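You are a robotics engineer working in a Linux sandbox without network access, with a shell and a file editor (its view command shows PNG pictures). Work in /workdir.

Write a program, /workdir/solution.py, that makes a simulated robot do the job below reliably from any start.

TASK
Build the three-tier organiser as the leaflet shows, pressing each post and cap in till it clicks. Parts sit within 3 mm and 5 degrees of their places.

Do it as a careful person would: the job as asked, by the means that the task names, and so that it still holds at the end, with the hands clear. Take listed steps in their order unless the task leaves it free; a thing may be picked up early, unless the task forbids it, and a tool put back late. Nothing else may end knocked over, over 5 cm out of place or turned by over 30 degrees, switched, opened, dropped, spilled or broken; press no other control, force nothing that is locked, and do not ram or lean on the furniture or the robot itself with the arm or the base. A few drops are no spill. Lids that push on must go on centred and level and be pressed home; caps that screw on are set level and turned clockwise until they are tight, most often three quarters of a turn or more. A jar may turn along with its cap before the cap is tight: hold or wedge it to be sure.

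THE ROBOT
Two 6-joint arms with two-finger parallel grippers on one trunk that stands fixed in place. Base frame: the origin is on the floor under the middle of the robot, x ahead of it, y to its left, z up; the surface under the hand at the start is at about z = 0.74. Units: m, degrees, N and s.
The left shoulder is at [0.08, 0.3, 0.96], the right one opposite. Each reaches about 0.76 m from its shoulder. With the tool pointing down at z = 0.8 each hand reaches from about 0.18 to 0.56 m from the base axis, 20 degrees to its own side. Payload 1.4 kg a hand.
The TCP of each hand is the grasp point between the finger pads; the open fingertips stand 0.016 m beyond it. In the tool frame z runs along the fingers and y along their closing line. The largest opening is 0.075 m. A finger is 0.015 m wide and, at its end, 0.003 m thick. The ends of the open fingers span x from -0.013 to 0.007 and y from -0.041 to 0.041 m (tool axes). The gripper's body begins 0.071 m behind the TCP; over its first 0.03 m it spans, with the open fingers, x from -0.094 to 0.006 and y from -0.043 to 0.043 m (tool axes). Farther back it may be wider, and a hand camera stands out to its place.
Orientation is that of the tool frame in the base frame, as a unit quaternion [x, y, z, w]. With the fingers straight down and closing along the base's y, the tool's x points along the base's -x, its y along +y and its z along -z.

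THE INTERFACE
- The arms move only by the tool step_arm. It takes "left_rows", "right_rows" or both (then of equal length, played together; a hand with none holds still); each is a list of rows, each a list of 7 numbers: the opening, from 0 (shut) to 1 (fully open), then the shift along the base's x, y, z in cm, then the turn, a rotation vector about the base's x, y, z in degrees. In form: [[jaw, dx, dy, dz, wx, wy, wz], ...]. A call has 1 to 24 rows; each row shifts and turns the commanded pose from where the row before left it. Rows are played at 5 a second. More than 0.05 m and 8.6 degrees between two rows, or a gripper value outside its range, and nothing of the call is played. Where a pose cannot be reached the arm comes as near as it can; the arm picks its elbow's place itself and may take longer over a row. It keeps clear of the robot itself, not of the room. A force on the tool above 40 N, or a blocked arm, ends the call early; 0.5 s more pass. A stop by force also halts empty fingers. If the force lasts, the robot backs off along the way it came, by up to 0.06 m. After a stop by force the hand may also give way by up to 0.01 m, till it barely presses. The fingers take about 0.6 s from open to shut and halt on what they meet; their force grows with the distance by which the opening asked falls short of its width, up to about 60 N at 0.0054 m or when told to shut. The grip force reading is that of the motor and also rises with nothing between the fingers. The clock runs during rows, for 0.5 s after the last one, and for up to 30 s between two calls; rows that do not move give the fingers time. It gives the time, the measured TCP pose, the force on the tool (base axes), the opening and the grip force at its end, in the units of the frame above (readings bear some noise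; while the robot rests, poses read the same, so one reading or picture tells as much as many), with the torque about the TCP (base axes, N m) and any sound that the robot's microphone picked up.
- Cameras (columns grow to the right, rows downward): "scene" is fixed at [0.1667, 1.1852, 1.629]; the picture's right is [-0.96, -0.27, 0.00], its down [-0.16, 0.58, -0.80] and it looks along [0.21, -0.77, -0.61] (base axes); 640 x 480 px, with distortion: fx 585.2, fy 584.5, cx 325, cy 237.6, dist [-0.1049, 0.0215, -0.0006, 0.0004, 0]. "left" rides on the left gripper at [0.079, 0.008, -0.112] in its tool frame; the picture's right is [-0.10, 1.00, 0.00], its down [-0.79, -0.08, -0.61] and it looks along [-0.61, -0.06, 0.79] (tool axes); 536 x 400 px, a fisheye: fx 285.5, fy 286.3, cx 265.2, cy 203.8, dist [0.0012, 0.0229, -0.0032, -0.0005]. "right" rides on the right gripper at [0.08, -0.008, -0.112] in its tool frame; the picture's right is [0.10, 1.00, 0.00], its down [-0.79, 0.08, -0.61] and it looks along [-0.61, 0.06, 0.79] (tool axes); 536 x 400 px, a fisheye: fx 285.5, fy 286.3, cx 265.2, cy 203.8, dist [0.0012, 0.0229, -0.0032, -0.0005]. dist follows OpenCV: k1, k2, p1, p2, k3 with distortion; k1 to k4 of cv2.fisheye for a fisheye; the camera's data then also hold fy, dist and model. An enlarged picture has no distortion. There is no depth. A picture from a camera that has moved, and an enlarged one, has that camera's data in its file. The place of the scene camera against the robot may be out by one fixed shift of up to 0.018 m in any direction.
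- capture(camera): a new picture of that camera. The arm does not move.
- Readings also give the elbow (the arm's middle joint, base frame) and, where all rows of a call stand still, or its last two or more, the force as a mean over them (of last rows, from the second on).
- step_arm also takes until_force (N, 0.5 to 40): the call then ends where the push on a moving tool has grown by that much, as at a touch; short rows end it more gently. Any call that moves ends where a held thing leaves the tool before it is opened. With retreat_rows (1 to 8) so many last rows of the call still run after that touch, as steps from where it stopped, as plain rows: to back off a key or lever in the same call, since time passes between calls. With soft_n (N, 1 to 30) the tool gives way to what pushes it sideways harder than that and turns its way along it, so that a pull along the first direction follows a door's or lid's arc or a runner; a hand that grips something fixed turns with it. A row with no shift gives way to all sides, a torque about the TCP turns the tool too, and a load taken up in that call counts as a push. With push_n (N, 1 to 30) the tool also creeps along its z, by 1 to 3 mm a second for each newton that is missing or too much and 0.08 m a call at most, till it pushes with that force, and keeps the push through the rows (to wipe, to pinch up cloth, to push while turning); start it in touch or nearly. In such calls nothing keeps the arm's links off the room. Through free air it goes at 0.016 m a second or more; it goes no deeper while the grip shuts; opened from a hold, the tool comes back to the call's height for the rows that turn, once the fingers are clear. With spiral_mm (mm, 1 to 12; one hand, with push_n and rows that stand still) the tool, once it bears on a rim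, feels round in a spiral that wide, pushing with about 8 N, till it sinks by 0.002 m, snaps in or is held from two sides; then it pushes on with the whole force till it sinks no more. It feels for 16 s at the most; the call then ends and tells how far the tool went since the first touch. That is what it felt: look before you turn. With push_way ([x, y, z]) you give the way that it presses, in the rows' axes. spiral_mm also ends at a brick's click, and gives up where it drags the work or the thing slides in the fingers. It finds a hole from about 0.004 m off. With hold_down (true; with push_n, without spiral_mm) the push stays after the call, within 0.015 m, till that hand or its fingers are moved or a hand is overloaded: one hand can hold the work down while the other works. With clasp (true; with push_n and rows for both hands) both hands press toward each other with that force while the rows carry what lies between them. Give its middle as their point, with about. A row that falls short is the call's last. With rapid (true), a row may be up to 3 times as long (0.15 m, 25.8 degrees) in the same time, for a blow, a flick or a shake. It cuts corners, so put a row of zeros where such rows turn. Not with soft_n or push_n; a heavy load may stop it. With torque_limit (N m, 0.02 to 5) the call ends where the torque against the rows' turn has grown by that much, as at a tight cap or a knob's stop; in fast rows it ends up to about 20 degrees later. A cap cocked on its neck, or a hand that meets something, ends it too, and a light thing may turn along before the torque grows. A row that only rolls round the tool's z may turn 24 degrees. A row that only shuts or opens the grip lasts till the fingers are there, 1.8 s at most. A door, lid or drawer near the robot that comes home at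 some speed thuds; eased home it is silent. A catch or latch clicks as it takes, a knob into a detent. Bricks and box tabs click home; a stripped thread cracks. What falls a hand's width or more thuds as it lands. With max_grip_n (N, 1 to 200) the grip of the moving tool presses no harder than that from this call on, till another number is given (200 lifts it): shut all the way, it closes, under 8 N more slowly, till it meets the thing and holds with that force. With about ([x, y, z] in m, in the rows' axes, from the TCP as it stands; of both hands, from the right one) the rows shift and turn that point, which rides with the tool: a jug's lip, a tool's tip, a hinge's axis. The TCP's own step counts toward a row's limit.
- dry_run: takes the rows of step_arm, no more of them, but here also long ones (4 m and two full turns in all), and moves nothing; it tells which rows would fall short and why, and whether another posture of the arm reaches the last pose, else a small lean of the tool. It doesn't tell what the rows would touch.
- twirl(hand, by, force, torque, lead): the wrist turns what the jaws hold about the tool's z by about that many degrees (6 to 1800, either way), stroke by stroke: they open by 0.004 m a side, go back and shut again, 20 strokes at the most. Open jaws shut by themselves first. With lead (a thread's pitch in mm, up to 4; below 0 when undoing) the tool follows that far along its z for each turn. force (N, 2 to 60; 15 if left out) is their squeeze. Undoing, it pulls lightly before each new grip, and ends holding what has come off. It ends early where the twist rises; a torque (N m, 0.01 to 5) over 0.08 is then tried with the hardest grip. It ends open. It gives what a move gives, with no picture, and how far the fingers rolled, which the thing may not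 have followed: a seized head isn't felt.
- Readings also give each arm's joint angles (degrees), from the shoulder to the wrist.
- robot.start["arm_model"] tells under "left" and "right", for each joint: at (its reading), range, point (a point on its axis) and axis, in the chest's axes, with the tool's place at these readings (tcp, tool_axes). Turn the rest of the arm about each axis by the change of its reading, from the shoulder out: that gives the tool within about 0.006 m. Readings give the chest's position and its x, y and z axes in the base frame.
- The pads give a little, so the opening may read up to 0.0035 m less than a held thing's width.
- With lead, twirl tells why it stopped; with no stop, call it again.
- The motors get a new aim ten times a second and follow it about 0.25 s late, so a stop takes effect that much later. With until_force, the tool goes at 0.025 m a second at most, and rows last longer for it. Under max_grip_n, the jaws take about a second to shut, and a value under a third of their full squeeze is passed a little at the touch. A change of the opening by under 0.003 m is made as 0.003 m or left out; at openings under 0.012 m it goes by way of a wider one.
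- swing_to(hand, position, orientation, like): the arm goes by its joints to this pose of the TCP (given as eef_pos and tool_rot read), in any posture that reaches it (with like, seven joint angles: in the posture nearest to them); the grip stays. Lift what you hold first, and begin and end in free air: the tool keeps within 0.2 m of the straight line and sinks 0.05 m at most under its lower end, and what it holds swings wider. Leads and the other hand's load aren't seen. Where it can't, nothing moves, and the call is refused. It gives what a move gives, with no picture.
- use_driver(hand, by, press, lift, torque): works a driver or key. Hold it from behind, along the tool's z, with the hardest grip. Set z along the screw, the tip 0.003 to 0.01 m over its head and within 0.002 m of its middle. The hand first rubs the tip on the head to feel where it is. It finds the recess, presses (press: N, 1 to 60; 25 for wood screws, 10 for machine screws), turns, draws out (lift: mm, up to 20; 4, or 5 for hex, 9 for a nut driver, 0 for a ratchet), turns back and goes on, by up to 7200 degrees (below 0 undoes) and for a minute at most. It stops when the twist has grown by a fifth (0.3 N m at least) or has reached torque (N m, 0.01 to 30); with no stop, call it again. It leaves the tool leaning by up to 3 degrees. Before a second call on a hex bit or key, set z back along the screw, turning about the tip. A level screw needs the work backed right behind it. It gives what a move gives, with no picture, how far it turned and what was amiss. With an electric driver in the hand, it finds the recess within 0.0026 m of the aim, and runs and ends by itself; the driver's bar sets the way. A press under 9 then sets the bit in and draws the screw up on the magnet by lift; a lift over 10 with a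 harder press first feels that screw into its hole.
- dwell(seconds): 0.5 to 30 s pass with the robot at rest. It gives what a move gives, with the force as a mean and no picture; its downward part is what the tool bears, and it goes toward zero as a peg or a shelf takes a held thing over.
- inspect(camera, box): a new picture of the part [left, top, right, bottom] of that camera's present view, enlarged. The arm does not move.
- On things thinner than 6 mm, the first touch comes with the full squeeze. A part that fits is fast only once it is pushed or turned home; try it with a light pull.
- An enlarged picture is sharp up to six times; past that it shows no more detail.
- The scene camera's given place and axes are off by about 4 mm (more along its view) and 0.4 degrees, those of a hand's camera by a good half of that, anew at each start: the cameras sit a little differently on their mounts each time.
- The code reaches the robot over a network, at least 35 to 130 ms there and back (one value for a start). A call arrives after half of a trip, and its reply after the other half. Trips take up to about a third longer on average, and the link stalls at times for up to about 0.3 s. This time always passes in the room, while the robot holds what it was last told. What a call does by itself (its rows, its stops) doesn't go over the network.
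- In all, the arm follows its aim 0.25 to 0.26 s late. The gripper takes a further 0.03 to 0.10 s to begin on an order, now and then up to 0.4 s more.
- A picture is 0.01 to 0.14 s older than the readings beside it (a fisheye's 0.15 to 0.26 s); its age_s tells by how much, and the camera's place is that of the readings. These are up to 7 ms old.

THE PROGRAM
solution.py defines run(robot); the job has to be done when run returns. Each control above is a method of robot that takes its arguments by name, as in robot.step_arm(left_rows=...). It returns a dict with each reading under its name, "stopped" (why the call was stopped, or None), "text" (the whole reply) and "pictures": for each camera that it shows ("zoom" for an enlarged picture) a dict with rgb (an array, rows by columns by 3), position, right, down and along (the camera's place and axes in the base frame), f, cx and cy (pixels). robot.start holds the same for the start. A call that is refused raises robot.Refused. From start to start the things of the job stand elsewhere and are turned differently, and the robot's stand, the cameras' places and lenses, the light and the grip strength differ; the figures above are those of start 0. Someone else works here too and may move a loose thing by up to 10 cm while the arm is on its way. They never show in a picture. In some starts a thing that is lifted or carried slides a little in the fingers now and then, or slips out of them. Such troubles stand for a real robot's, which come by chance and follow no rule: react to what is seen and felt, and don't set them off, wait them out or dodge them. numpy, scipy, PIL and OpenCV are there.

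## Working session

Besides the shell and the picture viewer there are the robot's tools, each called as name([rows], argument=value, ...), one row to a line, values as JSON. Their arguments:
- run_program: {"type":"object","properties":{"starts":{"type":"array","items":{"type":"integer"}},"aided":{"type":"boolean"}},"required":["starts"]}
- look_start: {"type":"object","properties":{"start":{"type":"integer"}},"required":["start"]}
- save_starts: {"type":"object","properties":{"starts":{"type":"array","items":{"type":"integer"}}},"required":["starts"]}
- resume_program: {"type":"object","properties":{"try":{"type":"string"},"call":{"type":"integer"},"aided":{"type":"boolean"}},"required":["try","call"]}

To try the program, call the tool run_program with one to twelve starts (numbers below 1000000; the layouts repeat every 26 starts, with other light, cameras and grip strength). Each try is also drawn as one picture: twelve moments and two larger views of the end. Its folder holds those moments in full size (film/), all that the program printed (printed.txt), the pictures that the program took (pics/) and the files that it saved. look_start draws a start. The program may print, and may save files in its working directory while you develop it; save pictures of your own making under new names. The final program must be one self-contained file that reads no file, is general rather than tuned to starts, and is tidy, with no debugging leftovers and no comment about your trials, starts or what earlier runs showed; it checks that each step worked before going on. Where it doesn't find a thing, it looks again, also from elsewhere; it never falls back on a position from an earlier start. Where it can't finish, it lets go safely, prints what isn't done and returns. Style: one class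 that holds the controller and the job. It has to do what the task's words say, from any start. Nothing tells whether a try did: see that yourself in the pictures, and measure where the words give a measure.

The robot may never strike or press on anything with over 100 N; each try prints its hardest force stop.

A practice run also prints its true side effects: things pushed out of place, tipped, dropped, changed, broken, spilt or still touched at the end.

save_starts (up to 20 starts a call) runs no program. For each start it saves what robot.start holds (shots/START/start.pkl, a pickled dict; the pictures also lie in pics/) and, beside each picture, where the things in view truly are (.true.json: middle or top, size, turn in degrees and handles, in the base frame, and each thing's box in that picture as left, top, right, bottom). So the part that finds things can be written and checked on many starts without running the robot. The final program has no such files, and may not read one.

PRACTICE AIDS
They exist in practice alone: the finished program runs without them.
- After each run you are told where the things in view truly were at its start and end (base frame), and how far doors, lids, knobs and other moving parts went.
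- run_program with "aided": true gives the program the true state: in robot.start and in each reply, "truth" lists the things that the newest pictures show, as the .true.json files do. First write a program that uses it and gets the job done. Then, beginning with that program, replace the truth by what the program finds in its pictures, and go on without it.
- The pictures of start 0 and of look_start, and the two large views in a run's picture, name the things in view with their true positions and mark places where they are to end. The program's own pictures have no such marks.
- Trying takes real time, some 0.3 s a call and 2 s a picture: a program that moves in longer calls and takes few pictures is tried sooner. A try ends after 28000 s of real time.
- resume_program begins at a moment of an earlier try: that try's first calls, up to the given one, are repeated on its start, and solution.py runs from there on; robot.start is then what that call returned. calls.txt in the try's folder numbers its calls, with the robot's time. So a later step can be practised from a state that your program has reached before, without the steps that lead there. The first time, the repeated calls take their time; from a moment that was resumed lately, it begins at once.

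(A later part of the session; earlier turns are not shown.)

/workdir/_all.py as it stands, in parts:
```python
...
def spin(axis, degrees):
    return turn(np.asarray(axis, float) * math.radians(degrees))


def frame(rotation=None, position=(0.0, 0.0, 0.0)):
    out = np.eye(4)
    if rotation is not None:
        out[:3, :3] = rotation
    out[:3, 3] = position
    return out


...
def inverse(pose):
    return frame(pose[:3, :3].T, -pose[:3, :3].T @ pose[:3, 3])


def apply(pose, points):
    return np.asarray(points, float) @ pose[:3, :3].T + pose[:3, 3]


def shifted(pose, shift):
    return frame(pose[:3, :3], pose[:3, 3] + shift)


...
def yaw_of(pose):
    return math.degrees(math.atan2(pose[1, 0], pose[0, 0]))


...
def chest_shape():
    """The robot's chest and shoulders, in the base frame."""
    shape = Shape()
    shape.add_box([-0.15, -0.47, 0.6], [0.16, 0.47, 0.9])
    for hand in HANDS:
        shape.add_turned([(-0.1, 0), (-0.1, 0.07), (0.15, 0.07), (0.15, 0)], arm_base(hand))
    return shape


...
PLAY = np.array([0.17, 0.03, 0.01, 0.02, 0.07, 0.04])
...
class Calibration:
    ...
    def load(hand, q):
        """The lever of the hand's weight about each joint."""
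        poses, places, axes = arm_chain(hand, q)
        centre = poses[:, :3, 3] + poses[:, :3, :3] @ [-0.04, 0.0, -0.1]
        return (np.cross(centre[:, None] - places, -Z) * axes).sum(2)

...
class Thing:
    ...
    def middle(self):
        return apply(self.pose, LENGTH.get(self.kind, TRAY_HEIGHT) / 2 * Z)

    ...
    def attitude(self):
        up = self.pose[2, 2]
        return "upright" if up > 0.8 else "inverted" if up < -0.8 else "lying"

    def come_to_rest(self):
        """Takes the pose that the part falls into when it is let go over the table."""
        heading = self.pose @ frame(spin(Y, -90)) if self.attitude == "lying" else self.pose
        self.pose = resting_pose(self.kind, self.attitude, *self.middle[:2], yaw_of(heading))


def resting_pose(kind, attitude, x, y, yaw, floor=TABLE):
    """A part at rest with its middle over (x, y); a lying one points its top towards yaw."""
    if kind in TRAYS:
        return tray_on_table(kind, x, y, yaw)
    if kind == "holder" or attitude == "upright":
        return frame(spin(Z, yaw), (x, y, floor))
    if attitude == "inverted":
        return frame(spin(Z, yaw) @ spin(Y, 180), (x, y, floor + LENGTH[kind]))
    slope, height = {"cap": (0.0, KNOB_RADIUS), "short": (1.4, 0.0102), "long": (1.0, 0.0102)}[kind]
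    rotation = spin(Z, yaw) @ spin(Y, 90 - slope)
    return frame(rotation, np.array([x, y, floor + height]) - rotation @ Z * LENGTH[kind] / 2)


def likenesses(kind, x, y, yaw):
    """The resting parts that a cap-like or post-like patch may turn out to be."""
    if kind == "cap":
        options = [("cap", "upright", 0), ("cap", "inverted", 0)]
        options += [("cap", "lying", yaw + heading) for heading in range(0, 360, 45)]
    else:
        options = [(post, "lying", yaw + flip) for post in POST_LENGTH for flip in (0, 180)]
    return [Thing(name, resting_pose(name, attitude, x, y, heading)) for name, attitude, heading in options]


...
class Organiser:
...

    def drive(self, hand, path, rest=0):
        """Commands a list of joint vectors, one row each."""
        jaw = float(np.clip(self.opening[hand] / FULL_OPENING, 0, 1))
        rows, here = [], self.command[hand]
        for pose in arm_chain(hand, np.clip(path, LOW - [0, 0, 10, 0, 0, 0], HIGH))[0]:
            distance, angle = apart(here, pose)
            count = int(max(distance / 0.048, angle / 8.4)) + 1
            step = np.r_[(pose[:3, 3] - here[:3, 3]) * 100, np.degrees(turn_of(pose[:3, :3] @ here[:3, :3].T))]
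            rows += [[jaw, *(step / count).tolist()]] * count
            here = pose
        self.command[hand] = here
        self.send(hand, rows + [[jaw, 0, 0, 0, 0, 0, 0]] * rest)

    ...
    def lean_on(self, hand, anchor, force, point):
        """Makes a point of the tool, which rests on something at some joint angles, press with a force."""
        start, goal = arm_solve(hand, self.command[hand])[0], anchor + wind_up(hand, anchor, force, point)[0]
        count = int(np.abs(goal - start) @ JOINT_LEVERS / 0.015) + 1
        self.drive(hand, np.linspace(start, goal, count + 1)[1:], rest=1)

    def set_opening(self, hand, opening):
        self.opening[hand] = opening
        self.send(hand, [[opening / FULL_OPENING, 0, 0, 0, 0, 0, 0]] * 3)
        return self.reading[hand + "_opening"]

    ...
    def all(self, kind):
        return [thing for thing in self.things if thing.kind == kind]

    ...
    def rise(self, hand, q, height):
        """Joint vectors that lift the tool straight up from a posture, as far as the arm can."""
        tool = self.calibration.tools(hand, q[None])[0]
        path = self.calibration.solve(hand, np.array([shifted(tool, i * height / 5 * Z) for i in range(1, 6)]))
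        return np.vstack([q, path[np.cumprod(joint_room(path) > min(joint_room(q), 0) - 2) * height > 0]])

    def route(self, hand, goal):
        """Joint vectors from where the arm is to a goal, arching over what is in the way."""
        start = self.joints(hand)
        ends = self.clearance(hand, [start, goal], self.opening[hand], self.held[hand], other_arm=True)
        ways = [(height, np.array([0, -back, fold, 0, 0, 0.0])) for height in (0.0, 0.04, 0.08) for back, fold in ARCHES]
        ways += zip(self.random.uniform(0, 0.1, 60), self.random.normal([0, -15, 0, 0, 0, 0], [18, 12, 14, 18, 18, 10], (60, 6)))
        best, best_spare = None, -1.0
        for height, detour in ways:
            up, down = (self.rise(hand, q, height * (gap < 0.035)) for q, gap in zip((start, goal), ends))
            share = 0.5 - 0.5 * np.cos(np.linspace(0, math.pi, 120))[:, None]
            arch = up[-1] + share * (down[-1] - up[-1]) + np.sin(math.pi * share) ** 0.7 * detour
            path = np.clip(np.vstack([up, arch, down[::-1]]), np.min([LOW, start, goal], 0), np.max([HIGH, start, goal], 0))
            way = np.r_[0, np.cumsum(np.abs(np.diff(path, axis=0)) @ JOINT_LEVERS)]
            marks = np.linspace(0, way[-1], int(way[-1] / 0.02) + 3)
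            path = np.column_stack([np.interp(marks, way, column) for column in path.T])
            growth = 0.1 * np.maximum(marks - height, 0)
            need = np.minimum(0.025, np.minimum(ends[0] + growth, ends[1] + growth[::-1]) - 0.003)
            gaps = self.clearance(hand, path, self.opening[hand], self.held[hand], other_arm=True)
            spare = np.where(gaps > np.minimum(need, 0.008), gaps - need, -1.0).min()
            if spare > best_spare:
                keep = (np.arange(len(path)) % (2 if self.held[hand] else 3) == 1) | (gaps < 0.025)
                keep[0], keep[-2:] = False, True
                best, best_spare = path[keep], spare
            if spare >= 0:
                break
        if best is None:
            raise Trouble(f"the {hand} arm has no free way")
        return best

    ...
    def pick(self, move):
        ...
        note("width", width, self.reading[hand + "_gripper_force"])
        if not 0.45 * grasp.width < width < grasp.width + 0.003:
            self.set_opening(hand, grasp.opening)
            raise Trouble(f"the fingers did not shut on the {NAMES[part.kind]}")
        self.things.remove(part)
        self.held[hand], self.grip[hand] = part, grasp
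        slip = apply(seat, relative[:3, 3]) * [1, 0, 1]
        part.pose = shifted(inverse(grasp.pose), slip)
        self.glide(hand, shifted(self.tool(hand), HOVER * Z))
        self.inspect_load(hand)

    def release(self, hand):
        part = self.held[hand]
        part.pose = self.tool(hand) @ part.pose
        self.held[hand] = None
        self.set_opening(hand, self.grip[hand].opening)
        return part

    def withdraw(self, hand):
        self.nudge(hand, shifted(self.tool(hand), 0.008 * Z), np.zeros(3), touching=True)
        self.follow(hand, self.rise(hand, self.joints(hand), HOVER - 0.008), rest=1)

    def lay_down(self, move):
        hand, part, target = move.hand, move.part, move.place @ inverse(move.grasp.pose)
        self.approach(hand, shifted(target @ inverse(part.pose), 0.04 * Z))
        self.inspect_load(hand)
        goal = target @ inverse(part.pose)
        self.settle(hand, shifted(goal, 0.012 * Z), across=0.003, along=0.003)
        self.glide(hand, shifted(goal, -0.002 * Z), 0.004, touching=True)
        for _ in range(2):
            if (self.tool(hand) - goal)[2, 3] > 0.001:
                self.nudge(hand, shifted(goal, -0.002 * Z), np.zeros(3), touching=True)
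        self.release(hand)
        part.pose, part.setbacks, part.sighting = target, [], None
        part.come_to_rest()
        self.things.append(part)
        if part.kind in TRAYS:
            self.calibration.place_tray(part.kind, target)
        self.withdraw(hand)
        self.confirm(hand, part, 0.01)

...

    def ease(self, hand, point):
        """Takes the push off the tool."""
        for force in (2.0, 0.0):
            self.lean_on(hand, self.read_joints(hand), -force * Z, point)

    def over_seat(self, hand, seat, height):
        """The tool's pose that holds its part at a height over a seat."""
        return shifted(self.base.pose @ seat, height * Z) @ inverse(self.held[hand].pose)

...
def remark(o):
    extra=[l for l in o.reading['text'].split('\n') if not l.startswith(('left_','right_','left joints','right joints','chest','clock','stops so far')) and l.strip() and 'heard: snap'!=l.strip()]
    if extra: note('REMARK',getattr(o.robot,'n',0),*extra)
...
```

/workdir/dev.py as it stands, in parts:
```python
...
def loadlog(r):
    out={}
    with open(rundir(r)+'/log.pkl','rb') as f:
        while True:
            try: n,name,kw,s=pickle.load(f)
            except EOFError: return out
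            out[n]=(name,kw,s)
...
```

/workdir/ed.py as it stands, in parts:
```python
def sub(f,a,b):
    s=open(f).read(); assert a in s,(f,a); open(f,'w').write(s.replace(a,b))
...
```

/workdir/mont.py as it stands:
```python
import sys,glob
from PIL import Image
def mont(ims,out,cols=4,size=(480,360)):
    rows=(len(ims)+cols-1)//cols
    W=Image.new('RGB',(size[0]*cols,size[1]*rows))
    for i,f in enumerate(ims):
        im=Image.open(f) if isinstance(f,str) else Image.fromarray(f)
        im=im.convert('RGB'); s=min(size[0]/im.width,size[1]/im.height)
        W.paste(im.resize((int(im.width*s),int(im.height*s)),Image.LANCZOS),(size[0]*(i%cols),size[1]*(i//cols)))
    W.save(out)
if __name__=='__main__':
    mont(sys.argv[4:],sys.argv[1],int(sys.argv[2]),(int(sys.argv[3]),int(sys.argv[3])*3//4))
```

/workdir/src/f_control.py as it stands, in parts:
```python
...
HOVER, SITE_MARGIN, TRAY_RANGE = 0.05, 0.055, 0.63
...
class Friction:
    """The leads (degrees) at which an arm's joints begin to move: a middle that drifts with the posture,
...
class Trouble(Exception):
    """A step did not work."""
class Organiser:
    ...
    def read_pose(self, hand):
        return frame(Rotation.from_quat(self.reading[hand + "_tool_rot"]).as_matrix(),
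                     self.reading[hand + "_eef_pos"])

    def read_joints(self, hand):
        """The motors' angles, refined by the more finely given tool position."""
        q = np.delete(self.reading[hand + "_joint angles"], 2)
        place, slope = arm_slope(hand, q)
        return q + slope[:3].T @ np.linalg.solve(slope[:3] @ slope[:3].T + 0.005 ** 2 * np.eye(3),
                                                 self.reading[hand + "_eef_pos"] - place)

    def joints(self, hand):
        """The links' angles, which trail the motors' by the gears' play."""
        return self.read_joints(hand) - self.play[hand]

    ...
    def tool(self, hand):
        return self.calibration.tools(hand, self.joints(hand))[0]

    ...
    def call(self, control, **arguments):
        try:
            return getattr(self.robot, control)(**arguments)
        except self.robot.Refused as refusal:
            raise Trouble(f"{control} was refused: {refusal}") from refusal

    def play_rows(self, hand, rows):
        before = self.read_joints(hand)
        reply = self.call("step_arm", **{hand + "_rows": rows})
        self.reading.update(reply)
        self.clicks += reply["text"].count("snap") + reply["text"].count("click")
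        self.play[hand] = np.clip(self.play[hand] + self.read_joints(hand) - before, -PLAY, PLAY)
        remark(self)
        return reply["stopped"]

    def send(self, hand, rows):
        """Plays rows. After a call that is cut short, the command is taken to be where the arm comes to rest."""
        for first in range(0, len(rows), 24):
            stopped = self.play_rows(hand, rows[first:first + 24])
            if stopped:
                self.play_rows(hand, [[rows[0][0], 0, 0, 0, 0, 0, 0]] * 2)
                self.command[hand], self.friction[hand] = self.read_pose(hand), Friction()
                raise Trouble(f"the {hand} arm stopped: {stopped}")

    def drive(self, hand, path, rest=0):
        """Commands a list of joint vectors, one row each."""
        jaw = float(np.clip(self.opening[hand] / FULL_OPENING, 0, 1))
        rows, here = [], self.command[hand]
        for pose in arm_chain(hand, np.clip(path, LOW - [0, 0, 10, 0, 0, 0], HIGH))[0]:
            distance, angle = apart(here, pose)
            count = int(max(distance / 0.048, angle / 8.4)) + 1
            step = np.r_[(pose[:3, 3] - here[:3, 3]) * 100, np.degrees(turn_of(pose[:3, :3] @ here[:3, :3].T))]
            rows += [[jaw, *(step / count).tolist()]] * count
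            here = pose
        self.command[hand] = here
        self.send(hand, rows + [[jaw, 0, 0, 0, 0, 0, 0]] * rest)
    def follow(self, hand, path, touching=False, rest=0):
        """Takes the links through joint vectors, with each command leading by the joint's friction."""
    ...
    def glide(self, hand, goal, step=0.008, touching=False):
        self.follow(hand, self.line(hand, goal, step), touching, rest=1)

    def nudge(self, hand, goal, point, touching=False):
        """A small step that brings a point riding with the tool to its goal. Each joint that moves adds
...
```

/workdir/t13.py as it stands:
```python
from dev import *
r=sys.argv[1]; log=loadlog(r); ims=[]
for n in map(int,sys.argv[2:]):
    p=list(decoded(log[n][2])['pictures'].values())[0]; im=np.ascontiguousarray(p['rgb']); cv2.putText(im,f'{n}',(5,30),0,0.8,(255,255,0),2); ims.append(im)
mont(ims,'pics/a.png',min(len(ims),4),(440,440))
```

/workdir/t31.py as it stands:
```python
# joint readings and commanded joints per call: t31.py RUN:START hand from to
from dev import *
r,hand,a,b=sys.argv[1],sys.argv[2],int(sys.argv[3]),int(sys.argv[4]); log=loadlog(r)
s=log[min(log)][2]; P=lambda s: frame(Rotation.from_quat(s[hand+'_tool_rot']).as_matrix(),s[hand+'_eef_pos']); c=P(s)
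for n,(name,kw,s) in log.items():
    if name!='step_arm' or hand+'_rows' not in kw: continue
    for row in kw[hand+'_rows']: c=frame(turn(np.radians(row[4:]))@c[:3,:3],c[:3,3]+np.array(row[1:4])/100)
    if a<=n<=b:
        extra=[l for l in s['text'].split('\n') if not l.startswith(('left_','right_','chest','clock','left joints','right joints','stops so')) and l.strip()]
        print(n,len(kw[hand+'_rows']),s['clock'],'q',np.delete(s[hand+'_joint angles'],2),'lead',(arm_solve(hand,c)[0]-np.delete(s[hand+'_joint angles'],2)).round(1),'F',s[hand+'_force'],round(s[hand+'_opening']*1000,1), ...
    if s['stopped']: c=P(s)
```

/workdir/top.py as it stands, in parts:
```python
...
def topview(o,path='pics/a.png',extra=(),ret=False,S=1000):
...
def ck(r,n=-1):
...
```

View /workdir/pics/a.png

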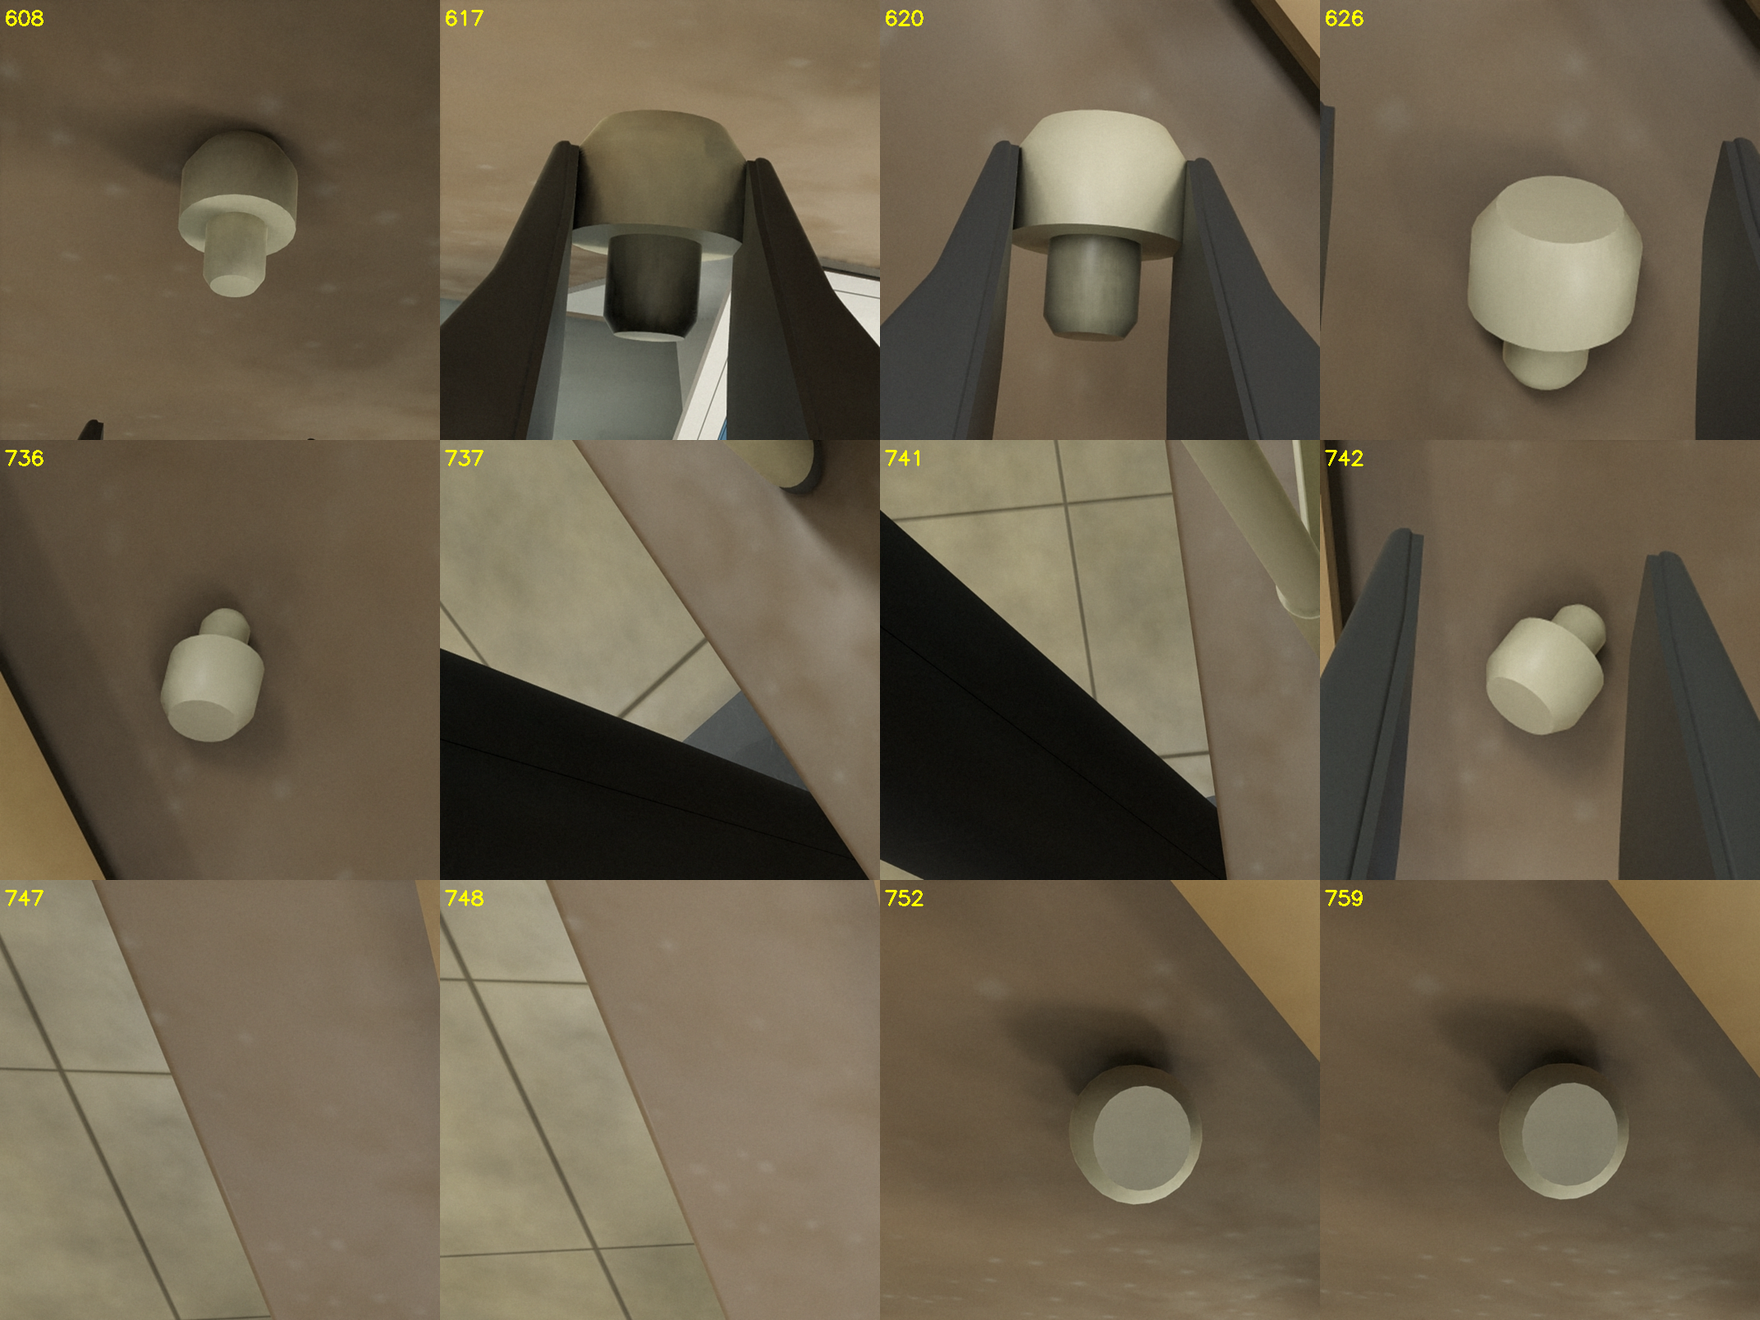

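```bash
cd /workdir && awk '/\] short/{f=1} /\] blue/{f=0} f' runs/026_start36/notes.txt | grep -v -E "^[0-9]+\.0 " | grep -v -E "^(entry|height|sight|load)" | cut -c1-150 | tail -n +12 | head -90; python3 - <<'E'
from top import *
o=ck('26:36',445); im=topview(o,ret=True,S=2000); cv2.imwrite('pics/a.png',im[700:1600,1200:2700,::-1])
E
```

```text
width 0.018 56.0
[ck 408 t=692] short
move BUILD short right cost 2.5 beta 48 pick [  9.  56.  79.   9. 113.  27.] place [38. 42. 78. 69. 42. 75.]
relocate short [0.75, 0.56] 117 [ 1.1  -0.99  1.14]
relocate short [0.75] 109 [-0.07 -0.33 -0.99]
settled [-1.96 -0.08 -1.23]
width 0.0174 55.6
[ck 440 t=736] short
TROUBLE there is no way to take a short post
[ck 440 t=736] short
search ['short'] right [-7.33  9.58 87.86 84.39 63.56 15.55]
TROUBLE there is no way to take a short post
[ck 445 t=772] short
search ['short'] right [-25.41  19.34  88.91  81.48  91.87   8.27]
TROUBLE there is no way to take a short post
[ck 449 t=807] short
search ['short'] right [-16.93   2.34  96.25  64.95  77.    70.02]
TROUBLE there is no way to take a short post
[ck 454 t=844] short
search ['short'] right [ 35.66  -5.59 109.21  61.83 122.4  -98.79]
move shift short right cost 12.4 beta -78 pick [-32.  26. 137.  15.  70.  33.] place [ 40.  68.  53.  39. 101. -92.]
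relocate short [0.76, 0.53] 108 [ 1.86  0.74 -0.23]
relocate short [0.79] 111 [0.08 0.39 0.22]
settled [ 5.22  2.58 10.05]
TROUBLE the fingers did not get round the short post
[ck 471 t=932] short
move shift short right cost 16.3 beta -68 pick [-40.  36. 126.  24.  58.  20.] place [  33.   59.   73.   34.  109. -104.]
relocate short [0.82, 0.56] 82 [5.67 2.69 0.06]
relocate short [0.82] 80 [ 0.55 -0.3  -0.22]
settled [2.41 2.64 8.45]
TROUBLE the fingers did not get round the short post
[ck 484 t=976] short
TROUBLE there is no way to take a short post
[ck 486 t=979] short
search ['short'] right [-37.84   0.57 100.19  71.35  63.59  59.58]
move shift short right cost 12.4 beta -90 pick [-24.  18. 147.   1.  78.  41.] place [-11.  57.  70.  52.  92.  98.]
relocate short [0.79, 0.58] 112 [-2.23  2.07  0.35]
relocate short [0.78] 104 [ 0.13 -0.21 -0.14]
settled [6.99 0.39 9.72]
TROUBLE the fingers did not get round the short post
[ck 502 t=1060] short
move shift short right cost 11.8 beta -105 pick [-10.  12. 151.  -1.  99.  53.] place [ -6.  64.  55.  65. 106. 105.]
relocate short [0.78, 0.55] 113 [ 7.2   2.99 -0.55]
relocate short [0.79] 96 [ 0.12 -0.19  0.1 ]
settled [ 7.33 -0.58 12.86]
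TROUBLE the fingers did not get round the short post
[ck 516 t=1107] short
TROUBLE there is no way to take a short post
[ck 518 t=1110] short
search ['short'] right [ -7.13  21.24  80.2   75.77  92.57 -93.96]
TROUBLE there is no way to take a short post
[ck 529 t=1151] short
search ['short'] right [  9.59   8.28  95.94  48.41 108.13 -92.92]
TROUBLE there is no way to take a short post
[ck 537 t=1188] short
search ['short'] right [ -7.31  15.87  75.86  76.38  97.38 -95.11]
TROUBLE there is no way to take a short post
[ck 546 t=1225] short
search ['short'] right [ 3.25 -3.71 99.98 80.87 67.86  7.05]
move shift short right cost 8.0 beta 90 pick [   0.   15.  150.    5.   88. -113.] place [ -5.  67.  52.  62.  91. -29.]
relocate short [0.76, 0.54] 137 [-3.84 -0.13 -0.97]
relocate short [0.77] 137 [-0.9  -0.45 -0.09]
settled [ 0.1  -0.06  0.74]
width 0.018 56.2
relocate short [0.79, 0.6] 134 [-3.58 -2.14 -1.45]
[ck 573 t=1333] short
move BUILD short right cost 1.7 beta 48 pick [-17.  36. 119. -10.  67. -34.] place [30. 47. 68. 61. 42. 90.]
relocate short [0.75, 0.55] 115 [-3.04  1.05 -0.62]
relocate short [0.75] 109 [-0.32  0.46 -1.12]
settled [-0.27 -0.05 -0.35]
width 0.0174 55.6
```

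View /workdir/pics/a.png

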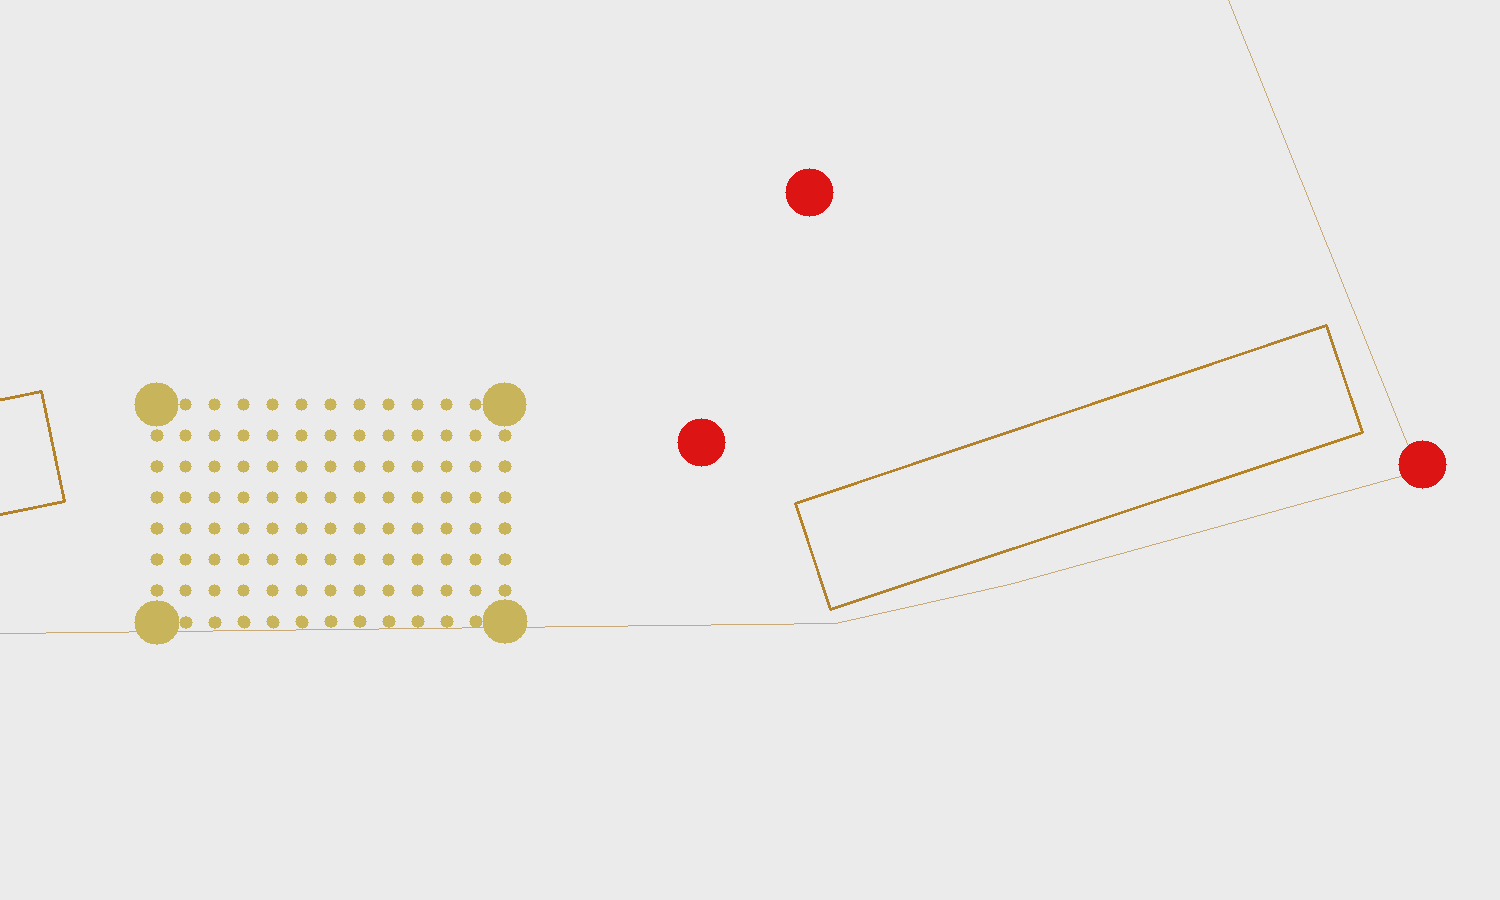

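```bash
cd /workdir && python3 - <<'E'
from dev import *
log=loadlog('26:36'); print([(n,log[n][0][:3]) for n in range(454,573) if log[n][0]!='step_arm'])
E
python3 t31.py 26:36 right 462 471
```

```text
[(454, 'ins'), (458, 'cap'), (459, 'ins'), (463, 'ins'), (465, 'ins'), (476, 'ins'), (478, 'ins'), (489, 'cap'), (490, 'ins'), (493, 'ins'), (496, 'ins'), (507, 'ins'), (510, 'ins'), (524, 'cap'), (525, 'ins'), (526, 'ins'), (527, 'ins'), (528, 'ins'), (529, 'ins'), (532, 'cap'), (533, 'ins'), (534, 'ins'), (535, 'ins'), (536, 'ins'), (537, 'ins'), (540, 'cap'), (541, 'ins'), (542, 'ins'), (543, 'ins'), (544, 'ins'), (545, 'ins'), (546, 'ins'), (549, 'cap'), (550, 'ins'), (554, 'ins'), (556, 'ins'), (564, 'ins'), (567, 'ins')]
462 4 923.7 q [-32.5  16.1 134.2  27.6  70.1  33.4] lead [-0.3  0.5  0.4 -0.7 -0.5  0.5] F [0.1, 0.1, 1.4] 23.4
464 3 925.2 q [-31.8  18.1 135.   24.1  70.4  34. ] lead [ 0.3  0.1  0.6 -0.9  0.3  0.5] F [-1.2, -0.4, 1.5] 23.4
466 3 926.6 q [-31.5  20.2 136.3  19.9  70.4  34.1] lead [ 0.2  0.5  0.2 -0.5 -0.1  0.1] F [-1.1, 0.0, 1.8] 23.4
467 2 927.6 q [-31.6  22.3 136.4  17.7  70.4  33.7] lead [ 0.1  0.6 -0.1 -0.3 -0.1 -0.3] F [-1.2, 0.4, 0.8] 23.4
468 2 928.6 q [-31.8  23.2 136.4  17.   69.9  33.5] lead [ 0.2  1.9 -0.2 -1.6  0.4 -0.4] F [-3.5, -0.3, 8.3] 23.4
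469 2 929.6 q [-32.2  24.4 135.9  16.6  68.2  33.4] lead [ 0.6  2.3  0.3 -2.6  2.9  0.2] F [-2.9, -0.4, 12.9] 23.4
470 2 930.6 q [-32.1  24.9 135.4  16.9  67.7  33. ] lead [ 0.9  2.1  0.3 -2.3  3.3 -0.3] F [-4.4, -1.7, 12.8] 23.4
471 2 931.6 q [-32.1  25.1 135.1  17.3  67.6  32.6] lead [ 0.9  2.2  0.1 -2.   3.3 -0.3] F [-3.8, -0.8, 12.6] 23.4
```

```bash
cd /workdir && python3 t13.py 26:36 458 465 478 489 496 510 549 556; cp pics/a.png pics/b.png; python3 - <<'E'
from top import *
o=ck('26:36',78); im=topview(o,ret=True,S=1200); cv2.imwrite('pics/a.png',im[:,:,::-1])
for n in (78,408,471,484,502,516):
    o=ck('26:36',n); h=min(o.all('holder'),key=lambda t:t.middle[1])
    print(n,h.middle.round(3),round(yaw_of(h.pose),1),[(t.middle.round(3),apply(inverse(h.pose),apply(t.pose,[0*Z,0.081*Z]))[:,:2].round(3).tolist()) for t in o.all('short') if t.middle[0]<0.35 and t.middle[1]<-0.3])
print([ (t['name'],t['centre'],t['yaw']) for t in json.load(open('shots/10/pics/000_right.true.json'))['things']])
E
```

```text
78 [ 0.36 -0.39  0.75] 108.4 [(array([ 0.31, -0.35,  0.75]), [[0.091, 0.039], [0.01, 0.038]])]
408 [ 0.36 -0.39  0.75] 108.4 [(array([ 0.31, -0.35,  0.75]), [[0.091, 0.039], [0.01, 0.038]])]
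471 [ 0.37 -0.39  0.75] 108.6 [(array([ 0.31, -0.36,  0.75]), [[0.087, 0.041], [0.006, 0.04]])]
484 [ 0.37 -0.39  0.75] 108.6 [(array([ 0.32, -0.35,  0.75]), [[0.088, 0.034], [0.007, 0.034]])]
502 [ 0.37 -0.38  0.75] 106.8 [(array([ 0.32, -0.35,  0.75]), [[0.086, 0.048], [0.005, 0.039]])]
516 [ 0.37 -0.38  0.75] 106.8 [(array([ 0.33, -0.35,  0.75]), [[0.086, 0.04], [0.006, 0.035]])]
[('small cream tray', [0.615, -0.111, 0.759], -15.0), ('small green tray', [0.525, 0.224, 0.755], 88.0), ('small blue tray', [0.749, -0.341, 0.755], -167.0), ('long post', [0.343, 0.288, 0.8], -78.0), ('long post', [0.353, 0.241, 0.8], -78.0), ('long post', [0.363, 0.194, 0.8], -78.0), ('long post', [0.373, 0.148, 0.8], -78.0), ('short post', [0.381, -0.101, 0.75], 161.0), ('short post', [0.636, -0.27, 0.75], 60.0), ('short post', [0.299, -0.127, 0.75], 72.0), ('short post', [0.315, -0.358, 0.75], -165.0), ('post cap', [0.463, -0.057, 0.753], -79.0), ('post cap', [0.424, 0.274, 0.753], -174.0), ('post cap', [0.371, -0.565, 0.753], 145.0), ('post cap', [0.507, -0.255, 0.753], 64.0), ('post holder', [0.368, -0.389, 0.75], -71.0)]
```

View /workdir/pics/b.png

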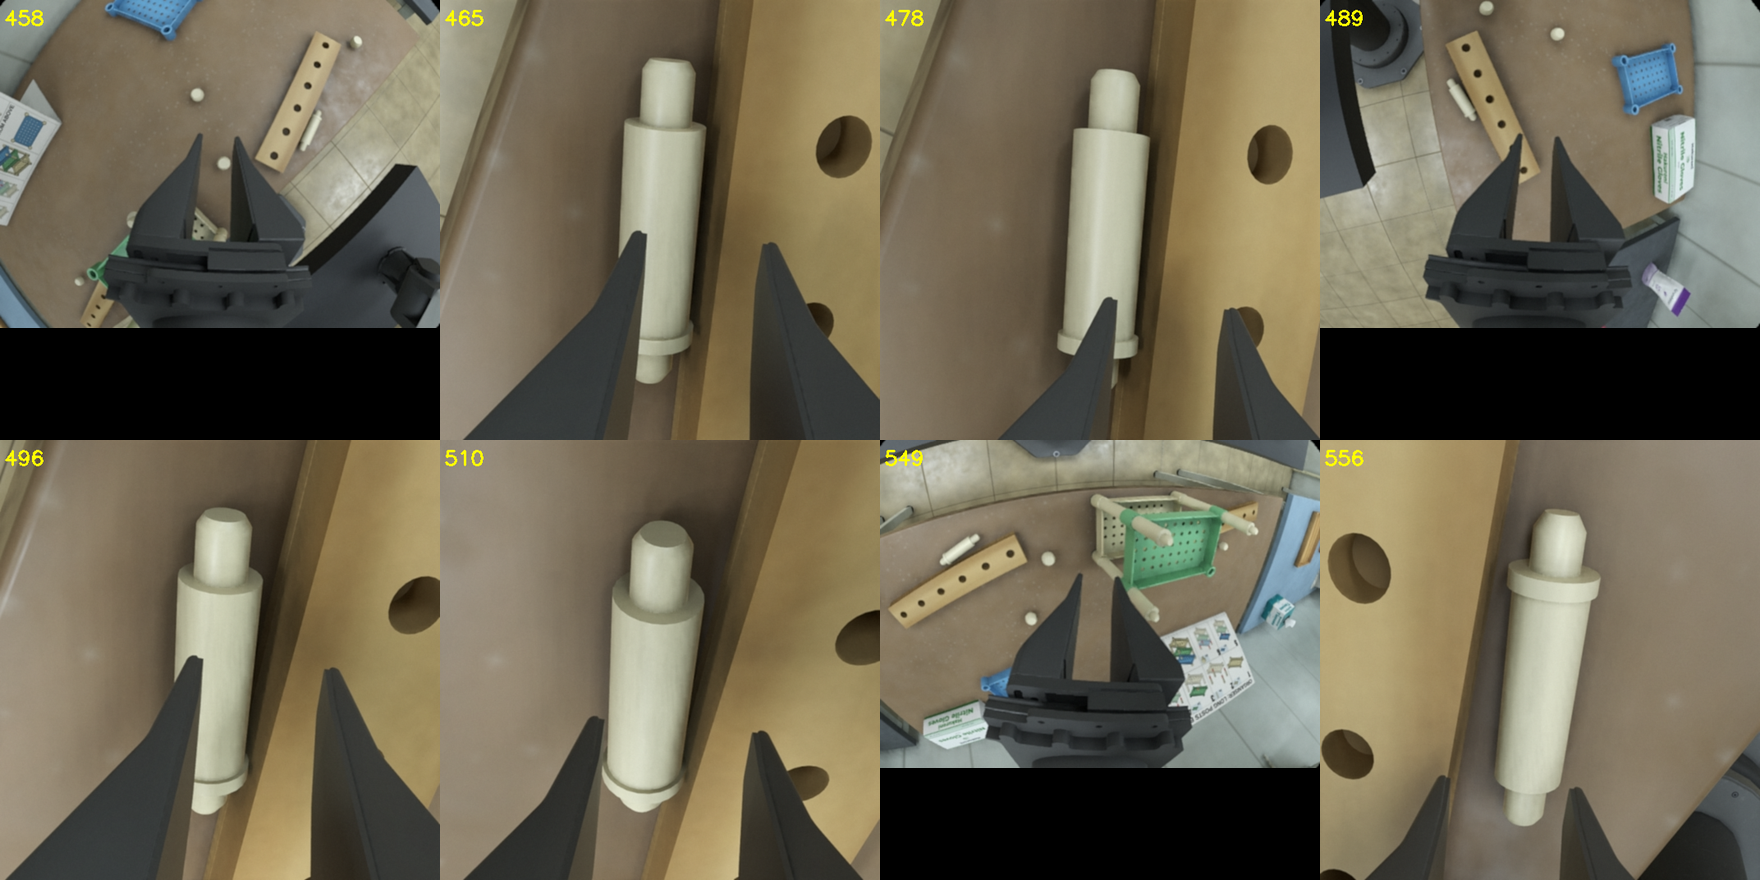

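```bash
cd /workdir && cat ed.py && cp -r src old/src_026 && python3 - <<'E'
from ed import *
# --- resync
sub('f_control','''        remark(self)
        return reply["stopped"]

    def send(self, hand, rows):
        """Plays rows. After a call that is cut short, the command is taken to be where the arm comes to rest."""
        for first in range(0, len(rows), 24):
            stopped = self.play_rows(hand, rows[first:first + 24])
            if stopped:
                self.play_rows(hand, [[rows[0][0], 0, 0, 0, 0, 0, 0]] * 2)
                self.command[hand], self.friction[hand] = self.read_pose(hand), Friction()
                raise Trouble(f"the {hand} arm stopped: {stopped}")
''','''        remark(self)

    def play_rows(self, hand, rows):
        """Plays up to one call's rows; tells what kept the arm from following them, if anything."""
        self.move(hand, "step_arm", **{hand + "_rows": rows})
        return self.reading["stopped"] or "out of reach" in self.reading["text"] and "a pose was out of reach"

    def relax(self, hand):
        """Commands the pose that the arm has, so that the command is known again."""
        self.command[hand] = self.read_pose(hand)
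        with contextlib.suppress(Trouble):
            self.move(hand, "swing_to", hand=hand, position=self.reading[hand + "_eef_pos"],
                      orientation=self.reading[hand + "_tool_rot"], like=self.reading[hand + "_joint angles"])

    def send(self, hand, rows):
        for first in range(0, len(rows), 24):
            hindrance = self.play_rows(hand, rows[first:first + 24])
            if hindrance:
                self.play_rows(hand, [[rows[0][0], 0, 0, 0, 0, 0, 0]] * 2)
                self.relax(hand)
                if np.any(np.array(rows)[:, 1:]):
                    raise Trouble(f"the {hand} arm stopped: {hindrance}")
''')
sub('f_control','''    def play_rows(self, hand, rows):
        before = self.read_joints(hand)
        reply = self.call("step_arm", **{hand + "_rows": rows})
''','''    def move(self, hand, control, /, **arguments):
        before = self.read_joints(hand)
        reply = self.call(control, **arguments)
''')
sub('j_handle','''        self.nudge(hand, shifted(self.tool(hand), 0.008 * Z), np.zeros(3), touching=True)
        self.follow(hand, self.rise(hand, self.joints(hand), HOVER - 0.008), rest=1)
''','''        self.lift(hand, 0.008, touching=True)
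        self.lift(hand, HOVER - 0.008)
        self.relax(hand)
''')
sub('j_handle','''        self.glide(hand, shifted(self.tool(hand), HOVER * Z))
''','''        self.lift(hand, HOVER)
''')
sub('h_move','''    def route(self, hand, goal):''','''    def lift(self, hand, height, touching=False):
        self.follow(hand, self.rise(hand, self.joints(hand), height), touching, rest=1)

    def route(self, hand, goal):''')
sub('j_handle','''                self.nudge(hand, shifted(goal, -0.002 * Z), np.zeros(3), touching=True)
        self.release(hand)
''','''                self.nudge(hand, shifted(goal, -0.002 * Z), np.zeros(3), touching=True)
        self.relax(hand)
        self.release(hand)
''')
E
grep -n "def nudge" -A3 src/f_control.py | head
```

```text
def sub(f,a,b):
    s=open(f).read(); assert a in s,(f,a); open(f,'w').write(s.replace(a,b))
def between(f,a,b,new):
    s=open(f).read(); i=s.index(a); j=s.index(b,i) if b else len(s); open(f,'w').write(s[:i]+new+s[j:])
168:    def nudge(self, hand, goal, point, touching=False):
169-        """A small step that brings a point riding with the tool to its goal. Each joint that moves adds
170-        some error, so joints stay still where the others can do their work."""
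171-        q = self.joints(hand)Traceback (most recent call last):
  File "<stdin>", line 3, in <module>
  File "/workdir/ed.py", line 2, in sub
    s=open(f).read(); assert a in s,(f,a); open(f,'w').write(s.replace(a,b))
      ~~~~^^^
FileNotFoundError: [Errno 2] No such file or directory: 'f_control'
```

```bash
cd /workdir && cat > ed.py <<'E'
import os
def path(f): return f if os.path.exists(f) else f'/workdir/src/{f}.py'
def sub(f,a,b):
    f=path(f); s=open(f).read(); assert a in s,(f,a); open(f,'w').write(s.replace(a,b))
def between(f,a,b,new):
    f=path(f); s=open(f).read(); i=s.index(a); j=s.index(b,i) if b else len(s); open(f,'w').write(s[:i]+new+s[j:])
E
python3 - <<'E'
from ed import *
between('f_control','    def play_rows(self','    def drive(','''    def move(self, hand, control, /, **arguments):
        before = self.read_joints(hand)
        self.reading.update(self.call(control, **arguments))
        self.clicks += self.reading["text"].count("snap") + self.reading["text"].count("click")
        self.play[hand] = np.clip(self.play[hand] + self.read_joints(hand) - before, -PLAY, PLAY)
        remark(self)

    def relax(self, hand):
        """Commands the pose that the arm has, so that the command is known again."""
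        self.command[hand] = self.read_pose(hand)
        with contextlib.suppress(Trouble):
            self.move(hand, "swing_to", hand=hand, position=self.reading[hand + "_eef_pos"],
                      orientation=self.reading[hand + "_tool_rot"], like=self.reading[hand + "_joint angles"])

    def send(self, hand, rows):
        """Plays rows; where the arm cannot follow them, it is left at rest."""
        for first in range(0, len(rows), 24):
            self.move(hand, "step_arm", **{hand + "_rows": rows[first:first + 24]})
            hindrance = self.reading["stopped"] or "out of reach" in self.reading["text"] and "out of reach"
            if hindrance:
                self.move(hand, "step_arm", **{hand + "_rows": [[rows[0][0], 0, 0, 0, 0, 0, 0]] * 2})
                self.relax(hand)
                if np.any(np.array(rows)[:, 1:]):
                    raise Trouble(f"the {hand} arm was held up ({hindrance})")

''')
sub('f_control','''    def set_opening(self''','''    def ease(self, hand, point):
        """Takes the push off the tool."""
        for force in (2.0, 0.0):
            self.lean_on(hand, self.read_joints(hand), -force * Z, point)

    def set_opening(self''')
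between('k_build','    def ease(self','    def over_seat','')
sub('j_handle','''        self.follow(hand, self.rise(hand, self.joints(hand), HOVER - 0.008), rest=1)
''','''        self.lift(hand, HOVER - 0.008)
        self.relax(hand)
''')
sub('j_handle','''        self.glide(hand, shifted(self.tool(hand), HOVER * Z))
''','''        self.lift(hand, HOVER)
''')
sub('h_move','''    def route(self, hand, goal):''','''    def lift(self, hand, height):
        self.follow(hand, self.rise(hand, self.joints(hand), height), rest=1)

    def route(self, hand, goal):''')
sub('j_handle','''                self.nudge(hand, shifted(goal, -0.002 * Z), np.zeros(3), touching=True)
        self.release(hand)
''','''                self.nudge(hand, shifted(goal, -0.002 * Z), np.zeros(3), touching=True)
        self.ease(hand, np.zeros(3))
        self.release(hand)
''')
# chest
sub('b_shapes','[0.16, 0.47, 0.9]','[0.17, 0.47, 0.88]')
# caps
sub('e_world','''        return "upright" if up > 0.8 else "inverted" if up < -0.8 else "lying"
''','''        return "upright" if up > 0.8 else "inverted" if up < -0.8 else "propped" if up > 0.25 else "lying"
''')
sub('e_world','''        heading = self.pose @ frame(spin(Y, -90)) if self.attitude == "lying" else self.pose
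        self.pose = resting_pose(self.kind, self.attitude, *self.middle[:2], yaw_of(heading))
''','''        self.pose = self.resting(self.attitude)
''')
sub('e_world','''    def come_to_rest(self):''','''    def resting(self, attitude):
        """The part's pose if it rested in some attitude where it is now."""
        heading = self.pose @ frame(spin(Y, -90)) if attitude in ("lying", "propped") else self.pose
        return resting_pose(self.kind, attitude, *self.middle[:2], yaw_of(heading))

    def come_to_rest(self):''')
sub('e_world','''    """A part at rest with its middle over (x, y); a lying one points its top towards yaw."""''','''    """A part at rest with its middle over (x, y). A lying one points its top towards yaw, and so does
    a cap that is propped on its peg and the rim of its knob."""''')
sub('e_world','''    rotation = spin(Z, yaw) @ spin(Y, 90 - slope)
''','''    if kind == "cap" and attitude == "propped":
        slope, height = 28.4, 0.0107
    rotation = spin(Z, yaw) @ spin(Y, 90 - slope)
''')
sub('e_world','''        options += [("cap", "lying", yaw + heading) for heading in range(0, 360, 45)]
''','''        options += [("cap", attitude, yaw + heading) for attitude in ("lying", "propped") for heading in range(0, 360, 45)]
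''')
E
sed -n '/^def fit_part/,$p' src/c_vision.py; sed -n '/^class Fit/,/^def fit_part/p' src/c_vision.py
```

```text
def fit_part(view, shape, expected, prior, reach, others, tries=2):
    """Fits a post or cap, beginning where it is expected and where its outline matches the picture best."""
    starts = [expected] + view.spots(shape, expected, reach, TINTS["cream"], others, tries)
    return max((Fit(view, shape, start, prior, 0.004, TINTS["cream"], others, expected) for start in starts),
               key=lambda fit: fit.score)
class Fit:
    """A shape's pose in the camera's frame, found from its edges.

    score is the share of the expected edges that were found, count their summed weight, and
    information what they tell about the pose.
    """

    def __init__(self, view, shape, start, prior, reach, tint=None, others=(), expected=None):
        expected = start if expected is None else expected
        self.pose, self.score, self.count, self.information = start, 0.0, 0.0, np.zeros((6, 6))
        distance = max(np.linalg.norm(start[:3, 3]), 0.08)
        finest = max(distance / view.focal[0] * 2.5, 0.0007)
        reach = max(reach, finest)
        while True:
            pixels = max(reach * view.focal[0] / distance, 2.5)
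            found = self.measure(view, shape, pixels, tint, others)
            if found is None:
                self.score = self.count = 0.0
                return
            self.solve(*found, pixels, prior, expected)
            if reach <= finest:
                return
            reach = max(reach * 0.55, finest)

    def measure(self, view, shape, reach, tint, others):
        points, pixels, normals, sides, weights = view.outline(shape, self.pose, others)
        if len(points) < 6:
            return None
        offsets, strengths = view.steps(pixels, normals, sides, reach, tint)
        slope = np.column_stack([((view.project(points + 1e-5 * axis) - pixels) * normals).sum(1) * 1e5
                                 for axis in self.pose[:3, :3].T])
        jacobian = np.column_stack([slope, np.cross(apply(inverse(self.pose), points), slope)])
        return jacobian, offsets, strengths, weights

    def solve(self, jacobian, offsets, strengths, weights, reach, prior, expected):
        """Weighs each sample's candidate edges by their distance, ever more narrowly."""
        change, drift = np.zeros(6), change_between(expected, self.pose)
        for narrow in (0.6, 0.5, 0.4, 0.3, 0.25, 0.24):
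            sigma = reach * narrow
            misses = offsets - (jacobian @ change)[:, None]
            likely = strengths * np.exp(-0.5 * (misses / sigma) ** 2)
            total = likely.sum(1)
            trust = weights * total / (total + 0.15)
            pull = (likely * offsets).sum(1) / (total + 1e-9)
            weighted = jacobian * (trust / sigma ** 2 / 4)[:, None]
            self.information = weighted.T @ jacobian
            change = np.linalg.solve(self.information + prior, weighted.T @ pull - prior @ drift)
        self.pose = nudged(self.pose, change)
        self.count = float(trust.sum())
        self.score = self.count / float(weights.sum())


def fit_part(view, shape, expected, prior, reach, others, tries=2):
```

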